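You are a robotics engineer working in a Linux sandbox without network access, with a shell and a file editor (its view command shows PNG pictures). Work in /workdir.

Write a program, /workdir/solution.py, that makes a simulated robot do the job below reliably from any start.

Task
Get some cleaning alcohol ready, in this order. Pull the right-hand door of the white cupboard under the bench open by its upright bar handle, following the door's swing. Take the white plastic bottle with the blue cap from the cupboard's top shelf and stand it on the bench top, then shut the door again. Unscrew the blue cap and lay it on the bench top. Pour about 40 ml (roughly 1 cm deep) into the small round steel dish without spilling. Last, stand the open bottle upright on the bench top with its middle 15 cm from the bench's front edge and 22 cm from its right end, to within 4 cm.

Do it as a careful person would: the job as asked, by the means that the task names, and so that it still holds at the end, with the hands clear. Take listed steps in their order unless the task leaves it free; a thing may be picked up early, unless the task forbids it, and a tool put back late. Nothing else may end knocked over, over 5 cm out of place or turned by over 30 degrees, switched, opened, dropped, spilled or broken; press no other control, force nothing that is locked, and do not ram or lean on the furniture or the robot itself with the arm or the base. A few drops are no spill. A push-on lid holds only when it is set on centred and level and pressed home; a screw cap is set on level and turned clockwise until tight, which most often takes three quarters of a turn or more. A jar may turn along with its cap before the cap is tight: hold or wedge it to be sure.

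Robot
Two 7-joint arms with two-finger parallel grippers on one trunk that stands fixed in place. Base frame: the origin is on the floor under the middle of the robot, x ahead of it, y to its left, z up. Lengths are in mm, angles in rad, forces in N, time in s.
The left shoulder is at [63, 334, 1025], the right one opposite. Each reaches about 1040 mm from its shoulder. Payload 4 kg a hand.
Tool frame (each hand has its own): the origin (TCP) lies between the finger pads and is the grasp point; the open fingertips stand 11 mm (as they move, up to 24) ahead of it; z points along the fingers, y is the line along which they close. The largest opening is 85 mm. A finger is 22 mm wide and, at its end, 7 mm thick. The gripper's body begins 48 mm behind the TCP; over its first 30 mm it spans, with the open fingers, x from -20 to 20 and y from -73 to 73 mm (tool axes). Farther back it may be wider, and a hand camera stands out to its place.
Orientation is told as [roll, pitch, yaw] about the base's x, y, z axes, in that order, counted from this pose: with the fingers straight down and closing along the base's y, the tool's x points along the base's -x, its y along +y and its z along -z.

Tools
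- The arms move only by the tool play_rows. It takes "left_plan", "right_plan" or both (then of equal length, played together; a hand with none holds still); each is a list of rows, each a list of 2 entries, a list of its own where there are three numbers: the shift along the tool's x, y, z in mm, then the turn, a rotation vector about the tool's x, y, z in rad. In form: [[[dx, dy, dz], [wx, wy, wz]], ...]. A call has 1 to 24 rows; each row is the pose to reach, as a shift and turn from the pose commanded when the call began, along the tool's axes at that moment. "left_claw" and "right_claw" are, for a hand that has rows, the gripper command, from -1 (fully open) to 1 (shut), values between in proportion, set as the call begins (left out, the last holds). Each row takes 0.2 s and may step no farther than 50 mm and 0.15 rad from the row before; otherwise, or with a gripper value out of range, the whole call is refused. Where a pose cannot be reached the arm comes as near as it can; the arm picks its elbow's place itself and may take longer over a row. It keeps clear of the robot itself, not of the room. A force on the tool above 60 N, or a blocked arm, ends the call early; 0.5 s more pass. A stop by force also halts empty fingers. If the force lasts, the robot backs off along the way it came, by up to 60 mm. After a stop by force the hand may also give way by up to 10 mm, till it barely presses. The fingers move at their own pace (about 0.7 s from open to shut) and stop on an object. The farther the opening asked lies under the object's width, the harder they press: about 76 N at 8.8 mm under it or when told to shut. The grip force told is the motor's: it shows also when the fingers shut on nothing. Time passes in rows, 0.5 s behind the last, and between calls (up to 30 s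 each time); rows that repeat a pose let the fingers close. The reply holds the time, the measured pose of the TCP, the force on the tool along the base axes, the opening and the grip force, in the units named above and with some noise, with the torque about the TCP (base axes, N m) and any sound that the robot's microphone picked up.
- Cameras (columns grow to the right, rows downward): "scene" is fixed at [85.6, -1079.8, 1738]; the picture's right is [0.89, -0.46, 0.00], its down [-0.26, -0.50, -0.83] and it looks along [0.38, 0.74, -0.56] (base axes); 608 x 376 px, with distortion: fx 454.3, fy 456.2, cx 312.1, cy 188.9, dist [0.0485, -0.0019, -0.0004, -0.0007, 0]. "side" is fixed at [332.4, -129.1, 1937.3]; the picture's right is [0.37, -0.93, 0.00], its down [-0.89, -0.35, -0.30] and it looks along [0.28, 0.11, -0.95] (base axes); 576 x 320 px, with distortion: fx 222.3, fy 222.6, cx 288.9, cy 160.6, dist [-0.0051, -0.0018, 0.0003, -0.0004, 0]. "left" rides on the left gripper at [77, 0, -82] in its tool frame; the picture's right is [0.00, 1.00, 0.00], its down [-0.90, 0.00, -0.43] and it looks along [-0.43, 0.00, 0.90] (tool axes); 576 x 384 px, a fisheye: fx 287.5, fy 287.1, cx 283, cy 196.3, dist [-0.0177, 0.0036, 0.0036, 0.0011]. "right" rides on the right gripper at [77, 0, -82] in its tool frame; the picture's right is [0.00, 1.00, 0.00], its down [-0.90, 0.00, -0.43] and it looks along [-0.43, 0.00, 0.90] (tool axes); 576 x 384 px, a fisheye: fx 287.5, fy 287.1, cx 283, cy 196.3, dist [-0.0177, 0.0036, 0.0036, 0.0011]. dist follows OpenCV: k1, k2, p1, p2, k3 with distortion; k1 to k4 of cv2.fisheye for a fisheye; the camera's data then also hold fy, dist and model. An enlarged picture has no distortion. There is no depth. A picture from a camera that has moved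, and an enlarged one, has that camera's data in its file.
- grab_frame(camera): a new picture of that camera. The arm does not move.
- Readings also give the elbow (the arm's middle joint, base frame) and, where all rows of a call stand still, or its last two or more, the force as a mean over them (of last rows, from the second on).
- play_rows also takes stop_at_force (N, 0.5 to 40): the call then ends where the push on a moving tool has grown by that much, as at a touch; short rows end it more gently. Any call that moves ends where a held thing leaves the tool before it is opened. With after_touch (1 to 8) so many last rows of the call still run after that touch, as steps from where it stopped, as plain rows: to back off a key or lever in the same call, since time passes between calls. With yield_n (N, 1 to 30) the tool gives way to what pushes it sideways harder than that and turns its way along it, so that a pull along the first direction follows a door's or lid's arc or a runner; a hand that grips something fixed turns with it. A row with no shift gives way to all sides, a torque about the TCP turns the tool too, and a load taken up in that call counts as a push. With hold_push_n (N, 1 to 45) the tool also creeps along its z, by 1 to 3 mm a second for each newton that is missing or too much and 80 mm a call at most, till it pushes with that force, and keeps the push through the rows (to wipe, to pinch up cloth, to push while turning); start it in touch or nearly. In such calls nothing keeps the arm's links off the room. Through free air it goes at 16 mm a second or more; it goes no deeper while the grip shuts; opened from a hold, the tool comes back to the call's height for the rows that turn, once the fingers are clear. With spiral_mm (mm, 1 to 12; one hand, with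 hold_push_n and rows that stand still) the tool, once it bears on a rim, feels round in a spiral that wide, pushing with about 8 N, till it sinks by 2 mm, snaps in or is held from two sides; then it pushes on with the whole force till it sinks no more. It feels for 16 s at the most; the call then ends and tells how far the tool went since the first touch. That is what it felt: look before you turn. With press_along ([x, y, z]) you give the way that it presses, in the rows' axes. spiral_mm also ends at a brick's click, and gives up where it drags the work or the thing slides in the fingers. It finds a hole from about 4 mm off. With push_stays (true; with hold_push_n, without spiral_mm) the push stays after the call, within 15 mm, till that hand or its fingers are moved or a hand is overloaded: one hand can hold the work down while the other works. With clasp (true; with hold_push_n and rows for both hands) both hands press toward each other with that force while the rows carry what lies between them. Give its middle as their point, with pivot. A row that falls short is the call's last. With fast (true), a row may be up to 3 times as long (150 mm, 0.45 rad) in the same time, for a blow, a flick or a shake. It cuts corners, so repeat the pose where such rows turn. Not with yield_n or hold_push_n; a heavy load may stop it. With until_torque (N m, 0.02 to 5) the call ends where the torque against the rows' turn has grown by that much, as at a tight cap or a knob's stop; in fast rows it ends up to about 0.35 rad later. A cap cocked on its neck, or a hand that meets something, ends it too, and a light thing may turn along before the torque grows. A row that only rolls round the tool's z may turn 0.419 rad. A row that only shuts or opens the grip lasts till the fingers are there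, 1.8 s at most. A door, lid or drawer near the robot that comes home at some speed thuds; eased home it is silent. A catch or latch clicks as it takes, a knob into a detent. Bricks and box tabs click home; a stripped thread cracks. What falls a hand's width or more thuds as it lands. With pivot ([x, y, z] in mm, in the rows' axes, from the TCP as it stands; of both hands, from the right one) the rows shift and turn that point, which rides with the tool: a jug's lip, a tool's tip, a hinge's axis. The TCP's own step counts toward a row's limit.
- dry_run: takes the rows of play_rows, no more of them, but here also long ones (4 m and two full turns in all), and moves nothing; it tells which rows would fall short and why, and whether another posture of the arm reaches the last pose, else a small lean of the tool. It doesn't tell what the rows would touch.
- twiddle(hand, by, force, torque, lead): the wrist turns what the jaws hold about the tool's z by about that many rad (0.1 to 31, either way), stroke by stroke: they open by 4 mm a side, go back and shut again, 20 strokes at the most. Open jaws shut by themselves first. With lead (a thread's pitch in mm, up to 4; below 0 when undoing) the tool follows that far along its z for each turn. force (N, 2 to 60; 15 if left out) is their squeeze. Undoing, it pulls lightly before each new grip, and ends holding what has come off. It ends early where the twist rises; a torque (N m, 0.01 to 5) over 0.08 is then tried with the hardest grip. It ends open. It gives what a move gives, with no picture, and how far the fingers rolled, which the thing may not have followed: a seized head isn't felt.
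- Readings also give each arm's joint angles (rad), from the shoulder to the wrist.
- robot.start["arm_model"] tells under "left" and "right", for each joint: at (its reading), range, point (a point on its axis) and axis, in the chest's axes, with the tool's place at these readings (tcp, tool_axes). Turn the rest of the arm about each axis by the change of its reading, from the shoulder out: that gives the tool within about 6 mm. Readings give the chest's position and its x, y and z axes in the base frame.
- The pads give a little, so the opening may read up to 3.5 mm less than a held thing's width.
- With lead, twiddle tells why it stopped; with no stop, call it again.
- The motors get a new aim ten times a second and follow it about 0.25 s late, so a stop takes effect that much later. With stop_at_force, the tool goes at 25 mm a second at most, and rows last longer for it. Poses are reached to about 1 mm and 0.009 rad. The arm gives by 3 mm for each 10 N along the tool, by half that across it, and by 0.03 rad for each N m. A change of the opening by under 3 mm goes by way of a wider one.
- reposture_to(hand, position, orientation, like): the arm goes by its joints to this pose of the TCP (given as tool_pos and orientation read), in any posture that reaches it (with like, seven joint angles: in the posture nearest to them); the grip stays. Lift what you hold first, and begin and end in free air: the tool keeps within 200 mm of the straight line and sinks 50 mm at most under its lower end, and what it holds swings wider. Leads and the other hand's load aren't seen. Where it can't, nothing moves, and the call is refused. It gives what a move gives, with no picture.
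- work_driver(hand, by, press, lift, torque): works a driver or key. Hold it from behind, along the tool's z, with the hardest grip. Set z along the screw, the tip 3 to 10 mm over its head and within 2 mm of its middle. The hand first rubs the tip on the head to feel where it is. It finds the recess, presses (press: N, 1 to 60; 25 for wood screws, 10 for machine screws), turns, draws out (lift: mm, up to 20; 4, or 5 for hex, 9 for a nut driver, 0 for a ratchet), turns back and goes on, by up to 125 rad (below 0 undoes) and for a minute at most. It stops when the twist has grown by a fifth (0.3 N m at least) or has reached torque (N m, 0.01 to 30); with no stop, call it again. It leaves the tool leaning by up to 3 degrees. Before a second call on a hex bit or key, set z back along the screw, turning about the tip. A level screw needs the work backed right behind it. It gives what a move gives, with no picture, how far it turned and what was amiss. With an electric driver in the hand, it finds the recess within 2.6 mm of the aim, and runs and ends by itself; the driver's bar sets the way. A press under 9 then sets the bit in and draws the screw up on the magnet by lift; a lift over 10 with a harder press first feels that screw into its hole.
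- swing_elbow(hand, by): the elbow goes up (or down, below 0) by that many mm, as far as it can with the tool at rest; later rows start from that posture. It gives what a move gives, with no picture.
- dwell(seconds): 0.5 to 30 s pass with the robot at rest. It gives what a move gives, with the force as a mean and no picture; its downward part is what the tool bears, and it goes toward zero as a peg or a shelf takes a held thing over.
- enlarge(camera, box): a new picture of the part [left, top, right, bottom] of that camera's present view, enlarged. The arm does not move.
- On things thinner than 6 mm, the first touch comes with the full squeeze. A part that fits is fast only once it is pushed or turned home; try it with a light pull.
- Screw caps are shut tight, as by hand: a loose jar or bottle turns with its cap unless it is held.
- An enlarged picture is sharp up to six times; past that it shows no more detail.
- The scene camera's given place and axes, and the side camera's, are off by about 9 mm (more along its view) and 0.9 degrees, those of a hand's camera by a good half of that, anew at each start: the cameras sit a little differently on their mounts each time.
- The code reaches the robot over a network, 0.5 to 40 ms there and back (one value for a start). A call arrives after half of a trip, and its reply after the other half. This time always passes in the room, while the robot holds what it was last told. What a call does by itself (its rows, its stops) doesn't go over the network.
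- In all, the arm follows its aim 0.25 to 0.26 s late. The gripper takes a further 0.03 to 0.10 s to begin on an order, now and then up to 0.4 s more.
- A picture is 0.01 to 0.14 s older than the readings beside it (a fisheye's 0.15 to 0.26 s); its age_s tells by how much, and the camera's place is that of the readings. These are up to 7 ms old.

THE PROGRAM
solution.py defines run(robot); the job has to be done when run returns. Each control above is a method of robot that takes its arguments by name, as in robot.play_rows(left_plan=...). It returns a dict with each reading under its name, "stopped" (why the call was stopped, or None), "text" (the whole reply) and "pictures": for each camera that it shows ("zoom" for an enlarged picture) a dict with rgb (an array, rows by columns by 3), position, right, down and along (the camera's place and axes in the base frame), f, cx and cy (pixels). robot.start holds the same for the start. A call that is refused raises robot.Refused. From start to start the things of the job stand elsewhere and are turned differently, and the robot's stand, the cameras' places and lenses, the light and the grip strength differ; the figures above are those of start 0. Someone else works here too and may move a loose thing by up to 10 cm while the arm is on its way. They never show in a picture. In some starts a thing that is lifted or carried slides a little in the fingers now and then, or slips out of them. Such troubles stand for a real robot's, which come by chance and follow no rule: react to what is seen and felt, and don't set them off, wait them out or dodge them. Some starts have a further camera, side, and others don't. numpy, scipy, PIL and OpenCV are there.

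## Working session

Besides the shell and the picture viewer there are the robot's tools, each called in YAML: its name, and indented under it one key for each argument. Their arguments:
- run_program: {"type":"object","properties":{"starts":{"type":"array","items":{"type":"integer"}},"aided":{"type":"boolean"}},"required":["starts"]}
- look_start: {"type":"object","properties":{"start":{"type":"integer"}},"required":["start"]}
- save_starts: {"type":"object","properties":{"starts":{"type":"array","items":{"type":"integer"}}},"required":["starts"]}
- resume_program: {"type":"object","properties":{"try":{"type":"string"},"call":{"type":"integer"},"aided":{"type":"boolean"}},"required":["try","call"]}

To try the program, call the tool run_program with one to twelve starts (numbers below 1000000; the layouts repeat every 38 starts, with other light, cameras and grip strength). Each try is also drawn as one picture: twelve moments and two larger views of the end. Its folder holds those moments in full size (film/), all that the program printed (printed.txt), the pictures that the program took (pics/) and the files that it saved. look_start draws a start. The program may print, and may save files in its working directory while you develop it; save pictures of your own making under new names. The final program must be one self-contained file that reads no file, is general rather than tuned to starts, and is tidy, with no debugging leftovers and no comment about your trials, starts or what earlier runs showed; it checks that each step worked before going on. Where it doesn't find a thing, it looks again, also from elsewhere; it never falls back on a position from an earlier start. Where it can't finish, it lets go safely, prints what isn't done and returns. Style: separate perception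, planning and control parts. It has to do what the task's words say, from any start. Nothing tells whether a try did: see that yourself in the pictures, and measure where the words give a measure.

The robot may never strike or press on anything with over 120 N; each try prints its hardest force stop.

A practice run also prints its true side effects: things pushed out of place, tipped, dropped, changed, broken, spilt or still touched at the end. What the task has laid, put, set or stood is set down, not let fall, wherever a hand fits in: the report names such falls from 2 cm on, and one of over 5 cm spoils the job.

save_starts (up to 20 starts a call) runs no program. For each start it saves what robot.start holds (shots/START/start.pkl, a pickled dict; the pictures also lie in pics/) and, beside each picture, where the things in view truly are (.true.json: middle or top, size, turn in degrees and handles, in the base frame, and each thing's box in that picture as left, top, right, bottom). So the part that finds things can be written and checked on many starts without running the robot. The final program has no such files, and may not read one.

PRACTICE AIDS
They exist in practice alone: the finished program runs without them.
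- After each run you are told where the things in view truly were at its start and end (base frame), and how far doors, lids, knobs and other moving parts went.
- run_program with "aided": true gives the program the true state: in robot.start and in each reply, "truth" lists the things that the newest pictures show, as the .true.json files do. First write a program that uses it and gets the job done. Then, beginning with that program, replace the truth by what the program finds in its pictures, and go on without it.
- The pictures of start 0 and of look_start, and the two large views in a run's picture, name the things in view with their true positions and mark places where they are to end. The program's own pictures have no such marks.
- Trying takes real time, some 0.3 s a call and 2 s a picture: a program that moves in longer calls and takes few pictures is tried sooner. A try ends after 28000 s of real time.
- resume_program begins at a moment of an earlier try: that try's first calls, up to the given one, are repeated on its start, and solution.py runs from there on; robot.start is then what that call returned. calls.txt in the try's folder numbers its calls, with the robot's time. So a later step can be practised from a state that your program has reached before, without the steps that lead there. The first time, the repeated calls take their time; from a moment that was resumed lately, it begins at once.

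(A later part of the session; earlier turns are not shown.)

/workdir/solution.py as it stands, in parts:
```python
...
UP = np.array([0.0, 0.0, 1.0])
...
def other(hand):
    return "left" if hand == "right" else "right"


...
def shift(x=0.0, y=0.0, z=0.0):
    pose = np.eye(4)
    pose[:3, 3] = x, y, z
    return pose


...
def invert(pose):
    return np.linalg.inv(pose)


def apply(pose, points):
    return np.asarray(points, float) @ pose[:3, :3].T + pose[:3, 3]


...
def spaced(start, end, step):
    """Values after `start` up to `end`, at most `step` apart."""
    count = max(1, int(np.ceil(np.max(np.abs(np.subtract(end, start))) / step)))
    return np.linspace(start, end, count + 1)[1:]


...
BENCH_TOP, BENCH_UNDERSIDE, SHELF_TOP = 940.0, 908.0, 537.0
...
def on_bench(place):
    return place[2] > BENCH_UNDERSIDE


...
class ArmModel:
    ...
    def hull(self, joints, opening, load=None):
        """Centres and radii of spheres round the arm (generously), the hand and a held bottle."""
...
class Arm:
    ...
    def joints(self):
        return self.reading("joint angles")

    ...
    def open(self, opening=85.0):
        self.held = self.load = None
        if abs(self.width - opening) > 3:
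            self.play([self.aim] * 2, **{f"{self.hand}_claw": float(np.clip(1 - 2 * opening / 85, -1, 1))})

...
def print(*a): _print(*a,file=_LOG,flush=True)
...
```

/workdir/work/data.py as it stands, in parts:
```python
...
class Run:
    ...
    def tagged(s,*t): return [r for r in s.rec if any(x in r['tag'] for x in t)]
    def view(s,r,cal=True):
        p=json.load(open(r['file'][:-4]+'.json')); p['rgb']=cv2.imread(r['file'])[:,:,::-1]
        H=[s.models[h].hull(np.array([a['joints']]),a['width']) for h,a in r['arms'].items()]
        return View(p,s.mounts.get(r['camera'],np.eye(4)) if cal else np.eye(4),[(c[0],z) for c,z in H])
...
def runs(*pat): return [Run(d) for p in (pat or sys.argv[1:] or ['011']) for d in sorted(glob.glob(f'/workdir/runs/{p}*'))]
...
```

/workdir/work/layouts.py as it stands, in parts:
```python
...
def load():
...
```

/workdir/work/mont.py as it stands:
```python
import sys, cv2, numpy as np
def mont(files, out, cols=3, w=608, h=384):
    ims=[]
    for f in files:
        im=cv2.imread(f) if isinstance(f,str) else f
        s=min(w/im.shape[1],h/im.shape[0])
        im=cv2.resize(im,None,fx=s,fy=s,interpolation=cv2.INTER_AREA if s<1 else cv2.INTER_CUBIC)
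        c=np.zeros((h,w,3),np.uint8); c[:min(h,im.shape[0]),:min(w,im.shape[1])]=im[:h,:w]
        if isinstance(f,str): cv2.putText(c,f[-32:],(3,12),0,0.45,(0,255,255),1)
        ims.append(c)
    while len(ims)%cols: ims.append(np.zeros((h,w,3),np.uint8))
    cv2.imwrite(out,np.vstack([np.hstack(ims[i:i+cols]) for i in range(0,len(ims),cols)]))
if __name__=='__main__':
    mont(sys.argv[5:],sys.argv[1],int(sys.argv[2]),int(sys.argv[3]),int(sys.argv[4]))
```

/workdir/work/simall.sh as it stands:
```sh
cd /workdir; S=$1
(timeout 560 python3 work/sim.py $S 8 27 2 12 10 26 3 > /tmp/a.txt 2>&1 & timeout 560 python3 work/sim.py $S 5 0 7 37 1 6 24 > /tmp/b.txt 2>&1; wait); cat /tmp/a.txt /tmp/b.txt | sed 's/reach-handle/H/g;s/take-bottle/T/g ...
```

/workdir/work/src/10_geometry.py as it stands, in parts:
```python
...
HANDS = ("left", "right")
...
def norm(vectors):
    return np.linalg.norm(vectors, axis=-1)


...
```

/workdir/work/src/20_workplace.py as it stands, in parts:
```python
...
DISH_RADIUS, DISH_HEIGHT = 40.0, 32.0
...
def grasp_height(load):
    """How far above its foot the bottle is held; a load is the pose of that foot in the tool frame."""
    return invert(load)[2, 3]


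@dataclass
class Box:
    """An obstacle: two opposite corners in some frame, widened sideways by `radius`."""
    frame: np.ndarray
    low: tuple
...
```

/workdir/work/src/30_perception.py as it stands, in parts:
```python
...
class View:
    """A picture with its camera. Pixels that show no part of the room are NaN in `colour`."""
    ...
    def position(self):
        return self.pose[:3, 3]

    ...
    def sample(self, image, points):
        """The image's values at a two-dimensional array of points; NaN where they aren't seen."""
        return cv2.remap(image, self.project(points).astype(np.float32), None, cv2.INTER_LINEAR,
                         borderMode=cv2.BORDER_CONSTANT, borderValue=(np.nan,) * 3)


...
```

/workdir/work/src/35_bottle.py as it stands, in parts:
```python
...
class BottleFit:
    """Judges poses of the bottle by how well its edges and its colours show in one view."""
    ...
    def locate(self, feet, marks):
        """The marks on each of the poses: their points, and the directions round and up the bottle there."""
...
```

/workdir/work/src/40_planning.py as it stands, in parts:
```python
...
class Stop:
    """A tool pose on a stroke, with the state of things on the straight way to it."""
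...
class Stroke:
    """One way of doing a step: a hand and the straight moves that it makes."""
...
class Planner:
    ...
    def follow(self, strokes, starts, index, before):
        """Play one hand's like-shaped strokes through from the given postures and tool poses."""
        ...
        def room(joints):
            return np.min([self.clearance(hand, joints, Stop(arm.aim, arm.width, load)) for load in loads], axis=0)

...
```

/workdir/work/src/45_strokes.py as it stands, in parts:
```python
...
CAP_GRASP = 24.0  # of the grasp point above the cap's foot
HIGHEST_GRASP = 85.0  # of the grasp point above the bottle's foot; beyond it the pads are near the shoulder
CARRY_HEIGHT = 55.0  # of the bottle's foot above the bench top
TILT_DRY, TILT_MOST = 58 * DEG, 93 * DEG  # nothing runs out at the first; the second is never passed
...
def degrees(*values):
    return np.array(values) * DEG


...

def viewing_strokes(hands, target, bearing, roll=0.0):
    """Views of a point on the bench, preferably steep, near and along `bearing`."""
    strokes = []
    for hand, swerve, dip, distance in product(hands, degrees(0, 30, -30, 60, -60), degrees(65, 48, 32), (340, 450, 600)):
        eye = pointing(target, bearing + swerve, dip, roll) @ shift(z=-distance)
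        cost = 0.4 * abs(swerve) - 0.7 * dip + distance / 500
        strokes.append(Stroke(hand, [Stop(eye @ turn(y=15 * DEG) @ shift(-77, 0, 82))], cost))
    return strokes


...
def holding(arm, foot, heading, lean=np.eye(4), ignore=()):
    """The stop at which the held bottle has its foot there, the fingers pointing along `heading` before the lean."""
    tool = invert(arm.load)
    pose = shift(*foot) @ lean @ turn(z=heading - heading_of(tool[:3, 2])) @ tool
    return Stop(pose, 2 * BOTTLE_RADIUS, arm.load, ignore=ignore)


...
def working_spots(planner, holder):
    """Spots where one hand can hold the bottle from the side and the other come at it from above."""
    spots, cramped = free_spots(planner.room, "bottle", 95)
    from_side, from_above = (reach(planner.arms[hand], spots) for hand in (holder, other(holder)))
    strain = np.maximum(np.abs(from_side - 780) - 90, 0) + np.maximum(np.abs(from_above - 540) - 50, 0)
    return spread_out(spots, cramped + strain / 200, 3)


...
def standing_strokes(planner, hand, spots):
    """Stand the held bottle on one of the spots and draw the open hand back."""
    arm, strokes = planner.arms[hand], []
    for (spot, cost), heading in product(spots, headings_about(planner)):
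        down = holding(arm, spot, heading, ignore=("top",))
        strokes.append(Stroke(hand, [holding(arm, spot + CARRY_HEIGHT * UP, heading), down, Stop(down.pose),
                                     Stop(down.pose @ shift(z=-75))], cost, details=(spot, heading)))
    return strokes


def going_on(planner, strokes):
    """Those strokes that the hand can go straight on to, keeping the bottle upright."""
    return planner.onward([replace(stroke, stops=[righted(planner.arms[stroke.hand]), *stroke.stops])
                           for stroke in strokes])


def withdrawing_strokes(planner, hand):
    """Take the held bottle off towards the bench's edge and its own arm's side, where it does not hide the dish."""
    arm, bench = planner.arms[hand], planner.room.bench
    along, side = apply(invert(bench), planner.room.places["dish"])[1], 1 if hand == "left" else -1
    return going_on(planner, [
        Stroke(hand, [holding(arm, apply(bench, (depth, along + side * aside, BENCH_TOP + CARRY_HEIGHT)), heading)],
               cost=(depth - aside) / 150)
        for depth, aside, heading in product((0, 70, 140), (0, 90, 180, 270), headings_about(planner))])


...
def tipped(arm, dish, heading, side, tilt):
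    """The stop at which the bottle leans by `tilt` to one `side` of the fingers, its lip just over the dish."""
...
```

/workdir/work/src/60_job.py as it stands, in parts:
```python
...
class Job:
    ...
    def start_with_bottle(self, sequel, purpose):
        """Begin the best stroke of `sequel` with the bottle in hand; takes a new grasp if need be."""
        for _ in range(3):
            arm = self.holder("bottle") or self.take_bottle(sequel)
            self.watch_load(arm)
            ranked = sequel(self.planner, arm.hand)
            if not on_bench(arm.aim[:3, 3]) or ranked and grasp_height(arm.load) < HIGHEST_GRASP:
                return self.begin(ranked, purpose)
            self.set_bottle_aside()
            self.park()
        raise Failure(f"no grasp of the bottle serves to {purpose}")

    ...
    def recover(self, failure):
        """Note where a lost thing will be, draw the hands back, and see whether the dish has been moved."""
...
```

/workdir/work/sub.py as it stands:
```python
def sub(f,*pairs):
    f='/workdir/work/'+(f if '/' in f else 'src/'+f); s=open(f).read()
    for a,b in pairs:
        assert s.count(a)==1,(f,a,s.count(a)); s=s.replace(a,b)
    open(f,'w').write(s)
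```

View /tmp/m.png

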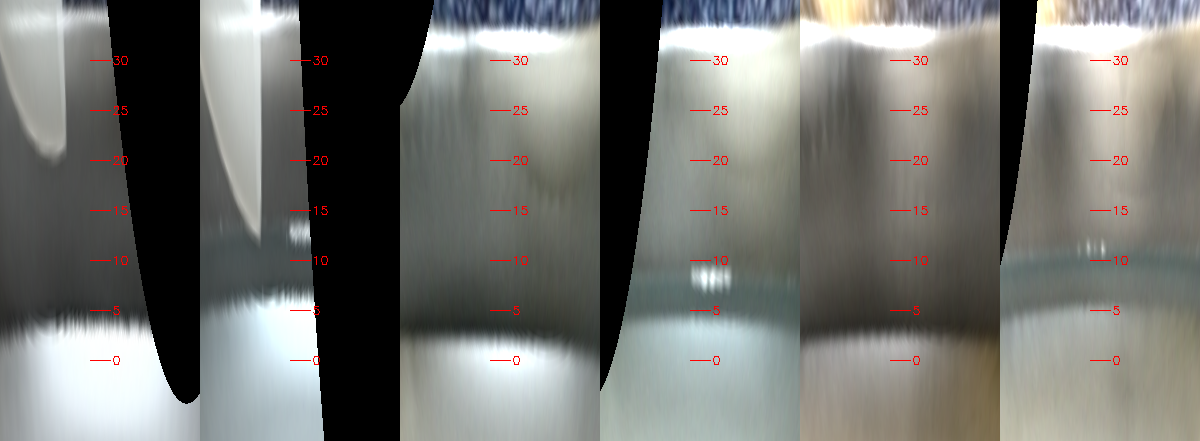

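```bash
cd /workdir; cat > /tmp/e.py <<'E'
exec(open('/workdir/work/sub.py').read())
sub('45_strokes.py',('''def viewing_strokes(hands, target, bearing, roll=0.0):
    """Views of a point on the bench, preferably steep, near and along `bearing`."""
''','''def obstruction(arm, eye, target):
    """How far an arm reaches into a line of sight as wide as the dish."""
    centres, radii = arm.model.hull(arm.joints[None], arm.width, arm.load)
    return max(0.0, (DISH_RADIUS + radii - distance_matrix(spaced(target, eye, 20), centres[0])).max())


def viewing_strokes(planner, hands, target, bearing, roll):
    """Views of a point on the bench, preferably steep, near, along `bearing` and clear of the other arm."""
'''),
('''        cost = 0.4 * abs(swerve) - 0.7 * dip + distance / 500
''','''        cost = 0.4 * abs(swerve) - 0.7 * dip + distance / 500
        cost += obstruction(planner.arms[other(hand)], eye[:3, 3], target) / 50
'''),
('''HIGHEST_GRASP = 85.0  # of the grasp point above the bottle's foot; beyond it the pads are near the shoulder
''',''))
sub('20_workplace.py',('''    return invert(load)[2, 3]
''','''    return invert(load)[2, 3]


def firmly_held(load):
    """Whether the pads are still below the bottle's shoulder, and its axis well behind the fingertips."""
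    return grasp_height(load) < 85 and apply(load, grasp_height(load) * UP)[2] < 13
'''))
sub('60_job.py',('viewing_strokes(hands, target,','viewing_strokes(self.planner, hands, target,'),('ranked and grasp_height(arm.load) < HIGHEST_GRASP','ranked and firmly_held(arm.load)'))
E
python3 /tmp/e.py; cat > work/build.sh <<'E'
cd /workdir; cat work/src/*.py | sed -e :a -e '/^\n*$/{$d;N;ba' -e '}' > solution.py; python3 -c "import solution"; rm -rf __pycache__; wc -l solution.py
E
cat > work/unused.py <<'E'
import ast,re,collections
s=open('/workdir/solution.py').read(); t=ast.parse(s)
use=collections.Counter()
for n in ast.walk(t):
    if isinstance(n,ast.Name) and isinstance(n.ctx,ast.Load): use[n.id]+=1
    if isinstance(n,ast.Attribute) and isinstance(n.ctx,ast.Load): use[n.attr]+=1
d=set()
for n in ast.walk(t):
    if isinstance(n,(ast.FunctionDef,ast.ClassDef)): d.add(n.name)
    if isinstance(n,ast.Name) and isinstance(n.ctx,ast.Store): d.add(n.id)
    if isinstance(n,ast.Attribute) and isinstance(n.ctx,ast.Store): d.add(n.attr)
    if isinstance(n,ast.alias): d.add(n.asname or n.name)
print('unused',[x for x in d if not use[x]])
for f in ast.walk(t):
    if isinstance(f,ast.FunctionDef):
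        L={n.id for n in ast.walk(f) if isinstance(n,ast.Name) and isinstance(n.ctx,ast.Load)}
        S={n.id for n in ast.walk(f) if isinstance(n,ast.Name) and isinstance(n.ctx,ast.Store)}|{a.arg for a in f.args.args}
        if S-L-{'_','self'}: print(f.name,S-L-{'_','self'})
print('long',[(i+1,len(l)) for i,l in enumerate(s.split('\n')) if len(l)>120])
E
bash work/build.sh; python3 work/unused.py; bash work/simall.sh 2
```

```text
1717 solution.py
unused ['run', '_']
long [(289, 129), (380, 123), (422, 123), (812, 123), (919, 122), (932, 122), (972, 127), (1070, 125), (1100, 127), (1129, 125), (1672, 128), (1700, 129)]
8 [264. 248.] reH:l0.9 reH:r0.6 taB:r0.9 leC=r1.0 seD:r1.0 reH:r0.9 reH:l0.4 taB:r0.6 hoR=r1.0 reC:l1.0 laD:l1.0 poP=r0.9 stP=r0.5 sim 657 cpu 13
27 [205. 234.] reH:l1.0 reH:r0.4 taB:r1.0 leC=r1.0 seD:r1.0 reH:r0.8 reH:l0.6 taB:r0.6 hoR=r1.0 reC:l1.0 laD=l1.0 poP=r0.9 stP=r0.6 sim 644 cpu 13
2 [185. 231.] reH:l0.9 reH:r0.4 taB:r1.0 leC=r1.0 seD:r1.0 reH:r0.6 reH:l0.9 taB:l0.6 hoR=l0.9 reC:r0.9 laD=r0.8 poP=l0.9 stP=l0.6 sim 660 cpu 13
12 [214. 221.] reH:l0.9 reH:r0.6 taB:r1.0 leC=r1.0 seD:r1.0 reH:r0.9 reH:r0.6 taB:r0.6 hoR=r0.9 reC:l0.9 laD=l1.0 poP=r0.9 stP=r0.6 sim 650 cpu 12
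10 [234. 248.] reH:l1.0 reH:r0.5 taB:r0.9 leC=r1.0 seD:r1.0 reH:r0.9 reH:l0.9 taB:r0.6 hoR=r1.0 reC:l1.0 laD=l1.0 poP=r0.9 stP=r0.6 sim 636 cpu 12
26 [227. 249.] reH:l0.9 reH:r0.6 taB:r1.0 leC=r1.0 seD:r1.0 reH:r0.9 reH:r0.6 taB:r0.6 hoR=r0.7 reC:l0.9 laD=l1.0 poP=r0.9 stP=r0.6 sim 667 cpu 13
3 [242. 224.] reH:l1.0 reH:r0.6 taB:r1.0 leC=r1.0 seD:r1.0 reH:r0.9 reH:l0.6 taB:r0.6 hoR=r0.6 reC:l1.0 laD=l1.0 poP=r0.8 stP=r0.6 sim 650 cpu 14
5 [258. 216.] reH:l1.0 reH:r0.6 taB:r1.0 leC=r1.0 seD:r1.0 reH:r0.9 reH:l0.9 taB:r0.6 hoR=r0.9 reC:l1.0 laD=l0.7 poP=r0.9 stP=r0.6 sim 648 cpu 11
0 [224. 246.] reH:l1.0 reH:r0.8 taB:r1.0 leC=r1.0 seD:r1.0 reH:r1.0 reH:r0.8 taB:r0.6 hoR=r1.0 reC:l1.0 laD=l0.9 poP=r0.8 stP=r0.6 sim 658 cpu 12
7 [176. 235.] reH:l1.0 reH:r0.6 taB:r1.0 leC=r1.0 seD:r1.0 reH:r1.0 reH:l1.0 taB:l0.6 hoR=l0.7 reC:r0.7 laD:r0.6 poP=l0.9 stP=l0.6 sim 642 cpu 13
37 [202. 206.] reH:r1.0 reH:r1.0 taB:l0.9 leC=l1.0 seD:l1.0 reH:r0.9 reH:l1.0 taB:r0.6 hoR=r1.0 reC:l1.0 laD=l0.8 poP=r0.9 stP=r0.6 sim 670 cpu 18
1 [269. 238.] reH:l1.0 reH:r0.9 taB:r1.0 leC=r1.0 seD:r1.0 reH:r1.0 reH:l1.0 taB:l0.6 hoR=l1.0 reC:r1.0 laD=r1.0 poP=l0.9 stP=l0.6 sim 639 cpu 13
6 [252. 227.] reH:r1.0 reH:r1.0 taB:l1.0 leC=l1.0 seD:l1.0 reH:r0.9 reH:l1.0 taB:r0.6 hoR=r1.0 reC:l1.0 laD=l0.8 seD=r0.9 taB:l0.9 poP=l0.9 stP=l0.6 sim 685 cpu 16
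24 [210. 218.] reH:l1.0 reH:r0.5 taB:r1.0 leC=r1.0 seD:r1.0 reH:r0.9 reH:l0.9 taB:l0.6 hoR=l0.9 reC:r1.0 laD=r0.9 poP=l0.8 stP=l0.6 sim 651 cpu 11
```

```bash
cd /workdir; awk 'length>120{print NR": "$0}' solution.py
```

```text
289:     return np.array([np.roll(image, (round(radius * np.cos(angle)), round(radius * np.sin(angle))), (0, 1)) for angle in angles])
380:     rays = np.einsum("mvij,mvi->mvj", stated[..., :3, :3], np.array([match[2:] for match in matches]) - stated[..., :3, 3])
422:     """Whether the dish still stands at that place. A part of its rim is evidence enough, unless it shows better nearby."""
812:         feasible = self.follow(strokes, np.tile(arm.joints, (count, 1)), np.arange(count), np.tile(arm.aim, (count, 1, 1)))
919:     for hand, swerve, dip, distance in product(hands, degrees(0, 30, -30, 60, -60), degrees(65, 48, 32), (340, 450, 600)):
932:             for (hand, arm), heading, dip in product(planner.arms.items(), degrees(-30, -15, 0, 15), degrees(15, 22, 30))]
972:     return holding(arm, (*arm.aim[:2, 3], BENCH_TOP + CARRY_HEIGHT), heading_of(arm.aim[:3, 2]), ignore=("top", "dish", "cap"))
1070:     for (spot, cost), heading, tilt in product(working_spots(planner, hand), headings_about(planner), degrees(0, 8, 16, 24)):
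1100:         strokes.append(Stroke(hand, [Stop(down @ shift(z=-70), 55), Stop(down, 55, ignore=("top", "cap"))], cost + 1.5 * tilt))
1129:         Stroke(hand, [tipped(arm, dish, heading, side, tilt) for tilt in np.r_[0, 0.5, np.linspace(TILT_DRY, TILT_MOST, 6)]],
1672:             self.room.places[failure.name] = np.r_[failure.position[:2], BENCH_TOP if on_bench(failure.position) else SHELF_TOP]
1700:         for name, put_down in (("handle", lambda: self.recover(None)), ("cap", self.lay_cap), ("bottle", self.set_bottle_aside)):
```

```bash
cd /workdir; cat > /tmp/e.py <<'E'
exec(open('/workdir/work/sub.py').read())
sub('30_perception.py',('''    return np.array([np.roll(image, (round(radius * np.cos(angle)), round(radius * np.sin(angle))), (0, 1)) for angle in angles])
''','''    offsets = np.round(radius * np.c_[np.cos(angles), np.sin(angles)]).astype(int)
    return np.array([np.roll(image, offset, (0, 1)) for offset in offsets])
'''),
('''    rays = np.einsum("mvij,mvi->mvj", stated[..., :3, :3], np.array([match[2:] for match in matches]) - stated[..., :3, 3])
''','''    points = np.array([match[2:] for match in matches])
    rays = np.einsum("mvij,mvi->mvj", stated[..., :3, :3], points - stated[..., :3, 3])
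'''),
('Whether the dish still stands at that place. A part of its rim is evidence enough, unless it shows better nearby.','Whether the dish still stands at that place. A part of its rim will do, unless it shows better nearby.'))
sub('40_planning.py',('''        feasible = self.follow(strokes, np.tile(arm.joints, (count, 1)), np.arange(count), np.tile(arm.aim, (count, 1, 1)))
''','''        starts, aims = np.tile(arm.joints, (count, 1)), np.tile(arm.aim, (count, 1, 1))
        feasible = self.follow(strokes, starts, np.arange(count), aims)
'''))
sub('45_strokes.py',('''    strokes = []
    for hand, swerve, dip, distance in product(hands, degrees(0, 30, -30, 60, -60), degrees''','''    strokes, swerves = [], degrees(0, 30, -30, 60, -60)
    for hand, swerve, dip, distance in product(hands, swerves, degrees'''),
('''            for (hand, arm), heading, dip in product(planner.arms.items(), degrees(-30, -15, 0, 15), degrees(15, 22, 30))]
''','''            for hand, arm in planner.arms.items()
            for heading, dip in product(degrees(-30, -15, 0, 15), degrees(15, 22, 30))]
'''),
('''    return holding(arm, (*arm.aim[:2, 3], BENCH_TOP + CARRY_HEIGHT), heading_of''','''    foot = (*arm.aim[:2, 3], BENCH_TOP + CARRY_HEIGHT)
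    return holding(arm, foot, heading_of'''),
('''    arm, strokes = planner.arms[hand], []
    for (spot, cost), heading, tilt in product(working_spots(planner, hand), headings''','''    arm, spots, strokes = planner.arms[hand], working_spots(planner, hand), []
    for (spot, cost), heading, tilt in product(spots, headings'''),
('''        strokes.append(Stroke(hand, [Stop(down @ shift(z=-70), 55), Stop(down, 55, ignore=("top", "cap"))], cost + 1.5 * tilt))
''','''        stops = [Stop(down @ shift(z=-70), 55), Stop(down, 55, ignore=("top", "cap"))]
        strokes.append(Stroke(hand, stops, cost + 1.5 * tilt))
'''),
('''    return going_on(planner, [
        Stroke(hand, [tipped(arm, dish, heading, side, tilt) for tilt in np.r_[0, 0.5, np.linspace(TILT_DRY, TILT_MOST, 6)]],
''','''    tilts = np.r_[0, TILT_DRY / 2, np.linspace(TILT_DRY, TILT_MOST, 6)]
    return going_on(planner, [
        Stroke(hand, [tipped(arm, dish, heading, side, tilt) for tilt in tilts],
'''))
sub('60_job.py',('''            self.room.places[failure.name] = np.r_[failure.position[:2], BENCH_TOP if on_bench(failure.position) else SHELF_TOP]
''','''            level = BENCH_TOP if on_bench(failure.position) else SHELF_TOP
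            self.room.places[failure.name] = np.r_[failure.position[:2], level]
'''),
('''        for name, put_down in (("handle", lambda: self.recover(None)), ("cap", self.lay_cap), ("bottle", self.set_bottle_aside)):
''','''        ways = {"handle": lambda: self.recover(None), "cap": self.lay_cap, "bottle": self.set_bottle_aside}
        for name, put_down in ways.items():
'''))
E
python3 /tmp/e.py; bash work/build.sh; python3 work/unused.py; timeout 300 python3 work/sim.py 1 11 | cut -c1-200; cp solution.py work/v1.py
```

```text
1726 solution.py
unused ['_', 'run']
long []
11 [160. 212.] reH:l1.0 reH:r0.6 taB:r1.0 leC=r1.0 seD:r0.9 reH:r0.9 reH:l0.9 taB:l1.0 hoR=l1.0 reC:r1.0 laD:r1.0 poP=l0.9 stP=l0.6 sim 662 cpu 17
```

run_program:
  starts: [114,119,120,124,126,128,130,131,132,133,134,151]

```text
start 114: the program ran to its end; ended at 926 s after 324 calls; force stops 0; side effects: none; picture: runs/014_start114/film.png
truly, at the start (base frame, mm): right bench cupboard door middle [719.0, -225.0, 529.0], turned to 0.0 degrees (shut 0.0, open 108.0); repair bench top [920.0, 310.0, 940.0], turned -90.0 degrees; steel dish middle [748.0, 129.0, 956.0], turned -169.0 degrees
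truly, at the end (base frame, mm): right bench cupboard door middle [719.0, -225.0, 529.0], turned to 0.0 degrees (shut 0.0, open 108.0); alcohol bottle middle [801.0, -200.0, 1014.0], turned -105.0 degrees; repair bench top [920.0, 310.0, 940.0], turned -90.0 degrees; steel dish middle [748.0, 129.0, 956.0], turned -169.0 degrees
truly, parts that move: right bench cupboard door turns from 0 (shut) to 108 (open) degrees: 0 at the start, 0 to 94.9 on the way, 0 at the end; left bench cupboard door turns from 0 (shut) to 108 (open) degrees: 0 at the start, 0 to 0 on the way, 0 at the end
Done; about 38 ml were poured.

start 119: the program ran to its end; ended at 926 s after 321 calls; force stops 0; side effects: none; picture: runs/014_start119/film.png
truly, at the start (base frame, mm): right bench cupboard door middle [669.0, -124.0, 529.0], turned to 0.0 degrees (shut 0.0, open 108.0); repair bench top [870.0, 410.0, 940.0], turned -90.0 degrees; steel dish middle [743.0, 133.0, 956.0], turned 2.0 degrees
truly, at the end (base frame, mm): right bench cupboard door middle [669.0, -124.0, 529.0], turned to 0.0 degrees (shut 0.0, open 108.0); alcohol bottle middle [754.0, -101.0, 1014.0], turned 135.0 degrees; repair bench top [870.0, 410.0, 940.0], turned -90.0 degrees; steel dish middle [743.0, 133.0, 956.0], turned 2.0 degrees
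truly, parts that move: right bench cupboard door turns from 0 (shut) to 108 (open) degrees: 0 at the start, 0 to 95.3 on the way, 0 at the end; left bench cupboard door turns from 0 (shut) to 108 (open) degrees: 0 at the start, 0 to 0 on the way, 0 at the end; top bench drawer unit drawer slides from 0 (shut) to 475 (open) mm: 0 at the start, 0 to 0 on the way, 0 at the end
Done; about 38 ml were poured.

start 120: the program ran to its end; ended at 1053 s after 355 calls; force stops 0; side effects: none; picture: runs/014_start120/film.png
truly, at the start (base frame, mm): right bench cupboard door middle [632.0, 385.0, 529.0], turned to 0.0 degrees (shut 0.0, open 108.0); repair bench top [396.0, 905.0, 940.0], turned -45.0 degrees; steel dish middle [542.0, 694.0, 956.0], turned -107.0 degrees
truly, at the end (base frame, mm): right bench cupboard door middle [631.0, 385.0, 529.0], turned to 0.0 degrees (shut 0.0, open 108.0); alcohol bottle middle [671.0, 461.0, 1014.0], turned 44.0 degrees; repair bench top [396.0, 905.0, 940.0], turned -45.0 degrees; steel dish middle [542.0, 694.0, 956.0], turned -107.0 degrees; lid middle [389.0, 701.0, 948.0], turned -53.0 degrees
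truly, parts that move: right bench cupboard door turns from 0 (shut) to 108 (open) degrees: 0 at the start, 0 to 95.1 on the way, 0 at the end; left bench cupboard door turns from 0 (shut) to 108 (open) degrees: 0 at the start, 0 to 0 on the way, 0 at the end
Done; about 39 ml were poured.

start 124: the program ran to its end; ended at 852 s after 325 calls; force stops 0; side effects: none; picture: runs/014_start124/film.png
truly, at the start (base frame, mm): right bench cupboard door middle [619.0, -75.0, 529.0], turned to 0.0 degrees (shut 0.0, open 108.0); repair bench top [820.0, 460.0, 940.0], turned -90.0 degrees; steel dish middle [691.0, 166.0, 956.0], turned 119.0 degrees
truly, at the end (base frame, mm): right bench cupboard door middle [619.0, -75.0, 529.0], turned to -0.0 degrees (shut 0.0, open 108.0); alcohol bottle middle [703.0, -53.0, 1014.0], turned -3.0 degrees; repair bench top [820.0, 460.0, 940.0], turned -90.0 degrees; steel dish middle [691.0, 166.0, 956.0], turned 119.0 degrees
truly, parts that move: right bench cupboard door turns from 0 (shut) to 108 (open) degrees: 0 at the start, 0 to 95.2 on the way, -0 at the end; left bench cupboard door turns from 0 (shut) to 108 (open) degrees: 0 at the start, 0 to 0 on the way, 0 at the end
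Done; about 40 ml were poured.

start 126: the program ran to its end; ended at 960 s after 344 calls; force stops 0; side effects: none; picture: runs/014_start126/film.png
truly, at the start (base frame, mm): right bench cupboard door middle [619.0, -175.0, 529.0], turned to 0.0 degrees (shut 0.0, open 108.0); repair bench top [820.0, 360.0, 940.0], turned -90.0 degrees; steel dish middle [704.0, 51.0, 956.0], turned -68.0 degrees
truly, at the end (base frame, mm): right bench cupboard door middle [619.0, -175.0, 529.0], turned to 0.0 degrees (shut 0.0, open 108.0); alcohol bottle middle [700.0, -148.0, 1014.0], turned -16.0 degrees; repair bench top [820.0, 360.0, 940.0], turned -90.0 degrees; steel dish middle [704.0, 51.0, 956.0], turned -68.0 degrees
truly, parts that move: right bench cupboard door turns from 0 (shut) to 108 (open) degrees: 0 at the start, 0 to 95 on the way, 0 at the end; hot air switch turns from -18 (shut) to 18 (open) degrees: -18 at the start, -18 to -18 on the way, -18 at the end; left bench cupboard door turns from 0 (shut) to 108 (open) degrees: 0 at the start, 0 to 0 on the way, 0 at the end; top right parts cabinet drawer slides from 0 (shut) to 125 (open) mm: 0 at the start, 0 to 0 on the way, 0 at the end; top third parts cabinet drawer slides from 0 (shut) to 125 (open) mm: 0 at the start, 0 to 0 on the way, 0 at the end; top second parts cabinet drawer slides from 0 (shut) to 125 (open) mm: 0 at the start, 0 to 0 on the way, 0 at the end; middle right parts cabinet drawer slides from 0 (shut) to 125 (open) mm: 0 at the start, 0 to 0 on the way, 0 at the end; temperature dial turns from 0 (shut) to 160 (open) degrees: 80 at the start, 80 to 80 on the way, 80 at the end
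Done; about 38 ml were poured.

start 128: the program ran to its end; ended at 937 s after 343 calls; force stops 0; side effects: none; picture: runs/014_start128/film.png
truly, at the start (base frame, mm): right bench cupboard door middle [669.0, -125.0, 529.0], turned to 0.0 degrees (shut 0.0, open 108.0); repair bench top [870.0, 410.0, 940.0], turned -90.0 degrees; steel dish middle [700.0, 119.0, 956.0], turned -35.0 degrees
truly, at the end (base frame, mm): right bench cupboard door middle [669.0, -125.0, 529.0], turned to -0.0 degrees (shut 0.0, open 108.0); alcohol bottle middle [750.0, -100.0, 1014.0], turned -136.0 degrees; repair bench top [870.0, 410.0, 940.0], turned -90.0 degrees; steel dish middle [700.0, 119.0, 956.0], turned -35.0 degrees
truly, parts that move: right bench cupboard door turns from 0 (shut) to 108 (open) degrees: 0 at the start, 0 to 95 on the way, -0 at the end; left bench cupboard door turns from 0 (shut) to 108 (open) degrees: 0 at the start, 0 to 0 on the way, 0 at the end; top bench drawer unit drawer slides from 0 (shut) to 475 (open) mm: 0 at the start, 0 to 0 on the way, 0 at the end
Done; about 40 ml were poured.

start 130: the program ran to its end; ended at 939 s after 354 calls; force stops 0; side effects: none; picture: runs/014_start130/film.png
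truly, at the start (base frame, mm): right bench cupboard door middle [669.0, -125.0, 529.0], turned to 0.0 degrees (shut 0.0, open 108.0); repair bench top [870.0, 410.0, 940.0], turned -90.0 degrees; steel dish middle [762.0, 132.0, 956.0], turned 164.0 degrees
truly, at the end (base frame, mm): right bench cupboard door middle [669.0, -125.0, 529.0], turned to 0.0 degrees (shut 0.0, open 108.0); alcohol bottle middle [755.0, -100.0, 1014.0], turned -135.0 degrees; repair bench top [870.0, 410.0, 940.0], turned -90.0 degrees; steel dish middle [762.0, 132.0, 956.0], turned 164.0 degrees
truly, parts that move: right bench cupboard door turns from 0 (shut) to 108 (open) degrees: 0 at the start, 0 to 95.6 on the way, 0 at the end; left bench cupboard door turns from 0 (shut) to 108 (open) degrees: 0 at the start, 0 to 0 on the way, 0 at the end; top bench drawer unit drawer slides from 0 (shut) to 475 (open) mm: 0 at the start, 0 to 0 on the way, 0 at the end
Trying again: the bottle has slipped out of the hand.
Done; about 38 ml were poured.

start 131: the program ran to its end; ended at 929 s after 325 calls; force stops 0; side effects: none; picture: runs/014_start131/film.png
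truly, at the start (base frame, mm): right bench cupboard door middle [719.0, -225.0, 529.0], turned to 0.0 degrees (shut 0.0, open 108.0); repair bench top [920.0, 310.0, 940.0], turned -90.0 degrees; steel dish middle [826.0, -7.0, 956.0], turned 76.0 degrees
truly, at the end (base frame, mm): right bench cupboard door middle [719.0, -225.0, 529.0], turned to 0.0 degrees (shut 0.0, open 108.0); alcohol bottle middle [804.0, -202.0, 1014.0], turned 164.0 degrees; repair bench top [920.0, 310.0, 940.0], turned -90.0 degrees; steel dish middle [826.0, -7.0, 956.0], turned 76.0 degrees
truly, parts that move: right bench cupboard door turns from 0 (shut) to 108 (open) degrees: 0 at the start, 0 to 94.9 on the way, 0 at the end; left bench cupboard door turns from 0 (shut) to 108 (open) degrees: 0 at the start, 0 to 0 on the way, 0 at the end; top bench drawer unit drawer slides from 0 (shut) to 475 (open) mm: 0 at the start, 0 to 0 on the way, 0 at the end
Done; about 38 ml were poured.

start 132: the program ran to its end; ended at 908 s after 336 calls; force stops 0; side effects: none; picture: runs/014_start132/film.png
truly, at the start (base frame, mm): right bench cupboard door middle [619.0, -74.0, 529.0], turned to 0.0 degrees (shut 0.0, open 108.0); repair bench top [820.0, 460.0, 940.0], turned -90.0 degrees; steel dish middle [648.0, 335.0, 956.0], turned -154.0 degrees
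truly, at the end (base frame, mm): right bench cupboard door middle [619.0, -74.0, 529.0], turned to 0.1 degrees (shut 0.0, open 108.0); alcohol bottle middle [702.0, -49.0, 1014.0], turned 21.0 degrees; repair bench top [820.0, 460.0, 940.0], turned -90.0 degrees; steel dish middle [648.0, 335.0, 956.0], turned -154.0 degrees
truly, parts that move: right bench cupboard door turns from 0 (shut) to 108 (open) degrees: 0 at the start, 0 to 95.1 on the way, 0.1 at the end; left bench cupboard door turns from 0 (shut) to 108 (open) degrees: 0 at the start, 0 to 0 on the way, 0 at the end; top bench drawer unit drawer slides from 0 (shut) to 475 (open) mm: 0 at the start, 0 to 0 on the way, 0 at the end
Done; about 39 ml were poured.

start 133: the program ran to its end; ended at 858 s after 328 calls; force stops 0; side effects: none; picture: runs/014_start133/film.png
truly, at the start (base frame, mm): right bench cupboard door middle [669.0, -125.0, 529.0], turned to 0.0 degrees (shut 0.0, open 108.0); repair bench top [870.0, 410.0, 940.0], turned -90.0 degrees; steel dish middle [698.0, 65.0, 956.0], turned 101.0 degrees
truly, at the end (base frame, mm): right bench cupboard door middle [669.0, -125.0, 529.0], turned to 0.0 degrees (shut 0.0, open 108.0); alcohol bottle middle [752.0, -98.0, 1014.0], turned 79.0 degrees; repair bench top [870.0, 410.0, 940.0], turned -90.0 degrees; steel dish middle [698.0, 65.0, 956.0], turned 101.0 degrees
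truly, parts that move: right bench cupboard door turns from 0 (shut) to 108 (open) degrees: 0 at the start, 0 to 95.3 on the way, 0 at the end; left bench cupboard door turns from 0 (shut) to 108 (open) degrees: 0 at the start, 0 to 0 on the way, 0 at the end
Done; about 42 ml were poured.

start 134: the program ran to its end; ended at 983 s after 341 calls; force stops 0; side effects: none; picture: runs/014_start134/film.png
truly, at the start (base frame, mm): right bench cupboard door middle [619.0, -75.0, 529.0], turned to 0.0 degrees (shut 0.0, open 108.0); repair bench top [820.0, 460.0, 940.0], turned -90.0 degrees; steel dish middle [698.0, 263.0, 956.0], turned 116.0 degrees
truly, at the end (base frame, mm): right bench cupboard door middle [619.0, -75.0, 529.0], turned to 0.0 degrees (shut 0.0, open 108.0); alcohol bottle middle [704.0, -50.0, 1014.0], turned -168.0 degrees; repair bench top [820.0, 460.0, 940.0], turned -90.0 degrees; steel dish middle [698.0, 263.0, 956.0], turned 116.0 degrees
truly, parts that move: right bench cupboard door turns from 0 (shut) to 108 (open) degrees: 0 at the start, 0 to 94.9 on the way, 0 at the end; left bench cupboard door turns from 0 (shut) to 108 (open) degrees: 0 at the start, 0 to 0 on the way, 0 at the end
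Done; about 40 ml were poured.

start 151: the program ran to its end; ended at 1003 s after 328 calls; force stops 0; side effects: none; picture: runs/014_start151/film.png
truly, at the start (base frame, mm): right bench cupboard door middle [596.0, 420.0, 529.0], turned to 0.0 degrees (shut 0.0, open 108.0); repair bench top [361.0, 940.0, 940.0], turned -45.0 degrees; steel dish middle [473.0, 538.0, 956.0], turned -171.0 degrees
truly, at the end (base frame, mm): right bench cupboard door middle [596.0, 420.0, 529.0], turned to 0.0 degrees (shut 0.0, open 108.0); alcohol bottle middle [635.0, 496.0, 1014.0], turned 150.0 degrees; repair bench top [361.0, 940.0, 940.0], turned -45.0 degrees; steel dish middle [473.0, 538.0, 956.0], turned -171.0 degrees; lid middle [409.0, 678.0, 948.0], turned 59.0 degrees
truly, parts that move: right bench cupboard door turns from 0 (shut) to 108 (open) degrees: 0 at the start, 0 to 95.2 on the way, 0 at the end; left bench cupboard door turns from 0 (shut) to 108 (open) degrees: 0 at the start, 0 to 0 on the way, 0 at the end
Done; about 40 ml were poured.
```

```bash
cd /workdir; sed -n '108,150p' runs/014_start130/calls.txt | cut -c1-130; ls runs/014_start130/film
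```

```text
108 203.2 s reposture_to
109 204.0 s play_rows
110 205.0 s dwell
111 205.0 s grab_frame
112 207.8 s reposture_to
113 208.8 s dwell
114 208.8 s grab_frame
115 210.7 s play_rows
116 211.7 s dwell
117 211.7 s grab_frame
118 213.5 s play_rows
119 215.6 s play_rows
120 216.7 s play_rows
121 217.7 s dwell
122 217.8 s grab_frame
123 219.6 s play_rows
124 221.9 s play_rows
125 222.9 s dwell
126 222.9 s grab_frame
127 225.5 s reposture_to
128 227.8 s reposture_to
129 230.0 s reposture_to
130 232.2 s reposture_to
131 234.6 s reposture_to
132 237.7 s reposture_to
133 238.4 s play_rows
134 239.4 s dwell
135 239.5 s grab_frame
136 240.9 s play_rows
137 242.8 s play_rows
138 245.2 s play_rows
139 246.5 s play_rows
140 248.4 s play_rows
141 249.4 s dwell
142 249.4 s grab_frame
143 253.4 s reposture_to
144 255.7 s reposture_to
145 258.1 s reposture_to
146 260.4 s reposture_to
147 262.6 s reposture_to
148 266.4 s reposture_to
149 268.6 s reposture_to
150 269.9 s play_rows
00_0s.png
01_38s.png
02_62s.png
03_95s.png
04_144s.png
05_203s.png
06_256s.png
07_361s.png
08_515s.png
09_701s.png
10_792s.png
11_939s.png
```

View /workdir/runs/014_start130/film.png

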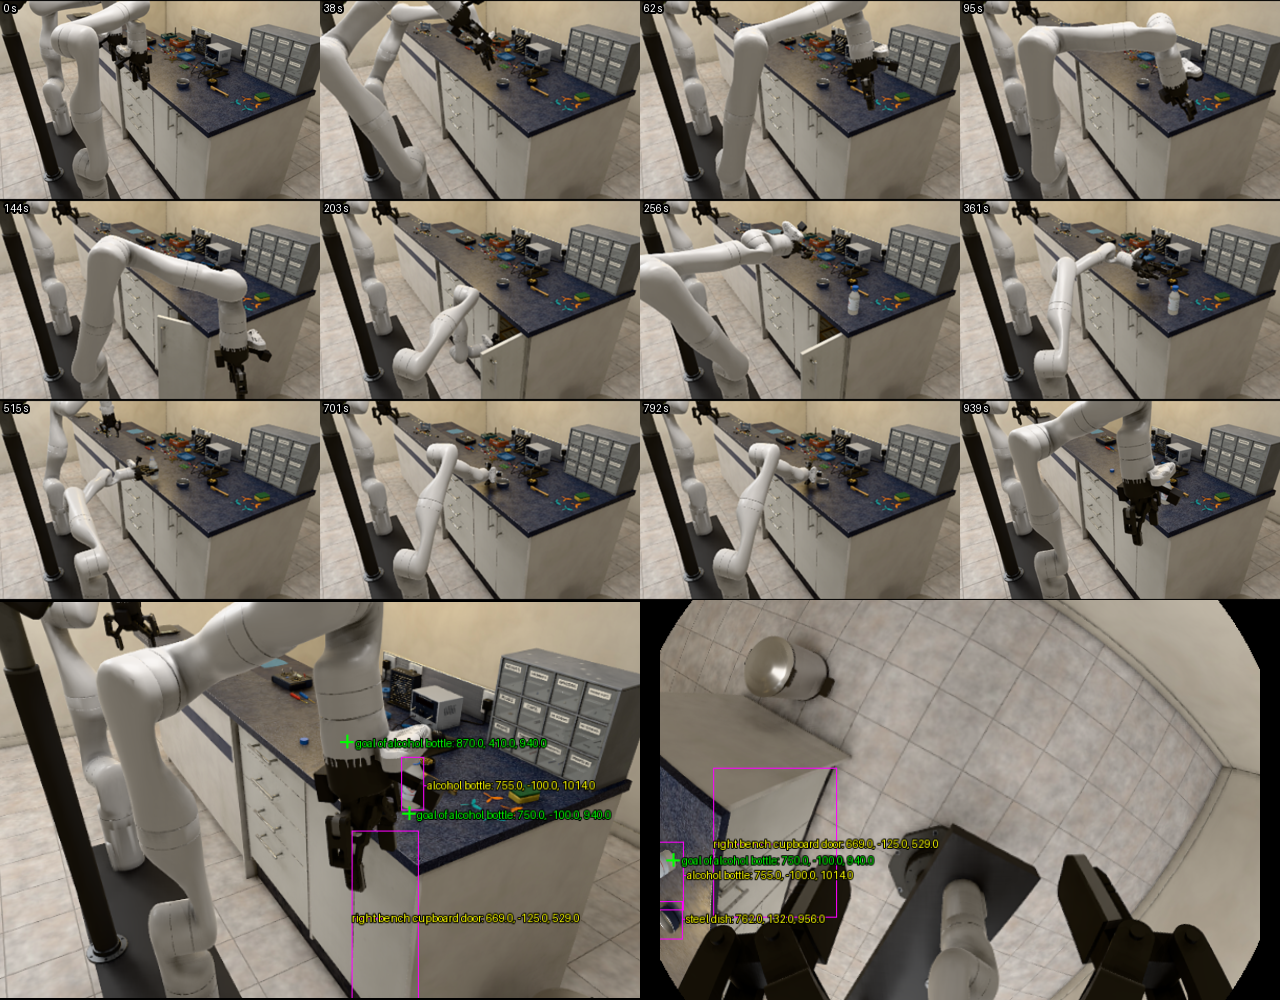

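```bash
cd /workdir; ls runs/014_start130/pics/*.png | xargs -n1 basename | tr '\n' ' '; sed -n '186,232p' runs/014_start130/calls.txt | awk '{printf "%s:%s:%s ",$1,$2,substr($4,1,2)}'; python3 work/mont.py /tmp/m.png 4 400 267 $(ls runs/014_start130/pics/{19,20,21,22,23}[0-9]_*.png | head -12)
```

```text
000_left.png 000_right.png 000_scene.png 000_side.png 013_left.png 015_right.png 020_left.png 025_left.png 034_left.png 039_left.png 050_right.png 054_right.png 063_right.png 068_right.png 081_left.png 094_left.png 108_right.png 122_right.png 139_right.png 142_right.png 145_right.png 151_right.png 155_right.png 165_right.png 173_right.png 185_right.png 196_right.png 208_left.png 219_left.png 229_left.png 237_right.png 240_right.png 243_right.png 248_right.png 256_right.png 263_left.png 270_right.png 273_right.png 276_right.png 282_right.png 287_right.png 294_right.png 302_right.png 311_left.png 317_right.png 321_right.png 326_right.png 330_right.png 335_right.png 339_right.png 344_right.png 348_right.png 352_right.png 357_right.png 361_right.png 367_right.png 373_right.png 379_right.png 389_right.png 393_right.png 400_right.png 186:337.6:re 187:340.1:re 188:341.7:pl 189:344.1:re 190:346.4:re 191:347.4:dw 192:347.4:gr 193:349.9:re 194:353.0:re 195:356.4:re 196:358.6:re 197:360.8:re 198:361.8:dw 199:361.9:gr 200:364.9:pl 201:365.9:dw 202:366.0:gr 203:367.8:pl 204:368.8:dw 205:368.9:gr 206:370.8:pl 207:372.6:pl 208:373.7:pl 209:374.8:dw 210:374.8:gr 211:377.6:pl 212:378.9:pl 213:380.5:pl 214:382.6:re 215:384.5:re 216:385.5:dw 217:385.6:gr 218:388.6:re 219:390.9:re 220:392.8:pl 221:395.2:re 222:398.2:re 223:399.2:dw 224:399.3:gr 225:402.5:re 226:404.8:re 227:408.0:re 228:410.9:re 229:411.9:dw 230:411.9:gr 231:415.1:pl 232:416.2:dw 
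```

View /tmp/m.png

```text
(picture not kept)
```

```bash
cd /workdir; cmp solution.py work/v1.py && echo same; python3 work/mont.py /tmp/m.png 4 400 267 runs/014_start130/pics/{248_right,256_right,263_left,270_right}.png
```

```text
same
```

View /tmp/m.png

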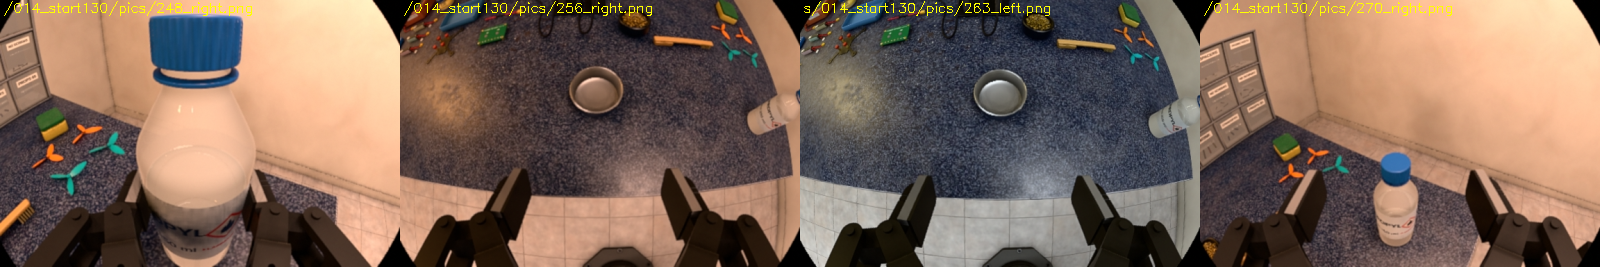

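```bash
cd /workdir; cat > /tmp/a.py <<'E'
exec(open('/workdir/work/data.py').read())
np.set_printoptions(precision=2)
def V(f):
    p=json.load(open(f[:-4]+'.json')); p['rgb']=cv2.imread(f)[:,:,::-1]; return View(p)
def ref(v): return np.nanmean(v.colour[v.grey>=np.nanpercentile(v.grey,90)],0)
o=[]
for d in sorted(glob.glob('/workdir/runs/014*')):
    for h in HANDS:
        F=sorted(glob.glob(d+f'/pics/*_{h}.png'))[2:6]; r=np.mean([ref(V(f)) for f in F],0); o.append(r[2]-r[0])
print('014 floor B-R',np.sort(o))
o=[]
for d in sorted(glob.glob('/workdir/shots/*')):
    for h in HANDS:
        r=ref(V(glob.glob(d+f'/pics/*{h}.png')[0])); o.append(r[2]-r[0])
print('shots',np.percentile(o,[0,3,10,50,90,97,100]))
A=[]
for R in runs('011','012'):
    W={h:np.mean([ref(R.view(r)) for r in R.tagged('survey') if r['camera']==h][1:],0) for h in HANDS}
    for r in R.rec:
        d=r['truth'].get('alcohol bottle'); a=r['arms'].get(r['camera'])
        if not d or r['tag'][-1] not in ('watch_load','see_bottle') or r['n']%2: continue
        v=R.view(r); foot=np.array(a['pose'])@np.array(a['load']) if a['load'] else shift(*np.array(d['centre'])-74*UP)
        if norm(apply(foot,74*UP)-d['centre'])>8: continue
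        B=BottleFit(v,r['capped']); body=np.nanmedian(v.sample(B.colour,B.locate(foot[None],B.WHITE)[0])[0],0)
        own=np.nanmean(v.colour[v.grey>=np.nanpercentile(v.grey,75)],0); w=W[r['camera']]
        A.append([x[2]-x[0] for x in (body,own,w)])
A=np.array(A); A=A[np.isfinite(A).all(1)]; print(len(A),'floor',A[:,2].min(),A[:,2].max())
for n,e in (('own*.45',A[:,0]-.45*A[:,1]),('floor',A[:,0]-A[:,2]),('none',A[:,0])): print(n,np.percentile(e,[0,2,50,98,100]),e.std().round(3))
print(np.linalg.lstsq(np.c_[A[:,1:],np.ones(len(A))],A[:,0],rcond=None)[0])
E
python3 /tmp/a.py 2>&1 | grep -v Warn
```

```text
014 floor B-R [-0.42 -0.14 -0.14 -0.13 -0.13 -0.13 -0.12 -0.11 -0.11 -0.09 -0.09 -0.09 -0.06 -0.05 -0.05 -0.05 -0.05 -0.04 -0.03 -0.02 -0.02 -0.01  0.02  0.05]
shots [-0.25 -0.14 -0.12 -0.05  0.01  0.04  0.09]
398 floor -0.17816973 0.041699886
own*.45 [-0.1  -0.08  0.01  0.16  0.22] 0.06
floor [-0.06 -0.04  0.02  0.16  0.23] 0.05
none [-0.22 -0.2  -0.03  0.15  0.21] 0.081
[0.07 0.9  0.03]
```

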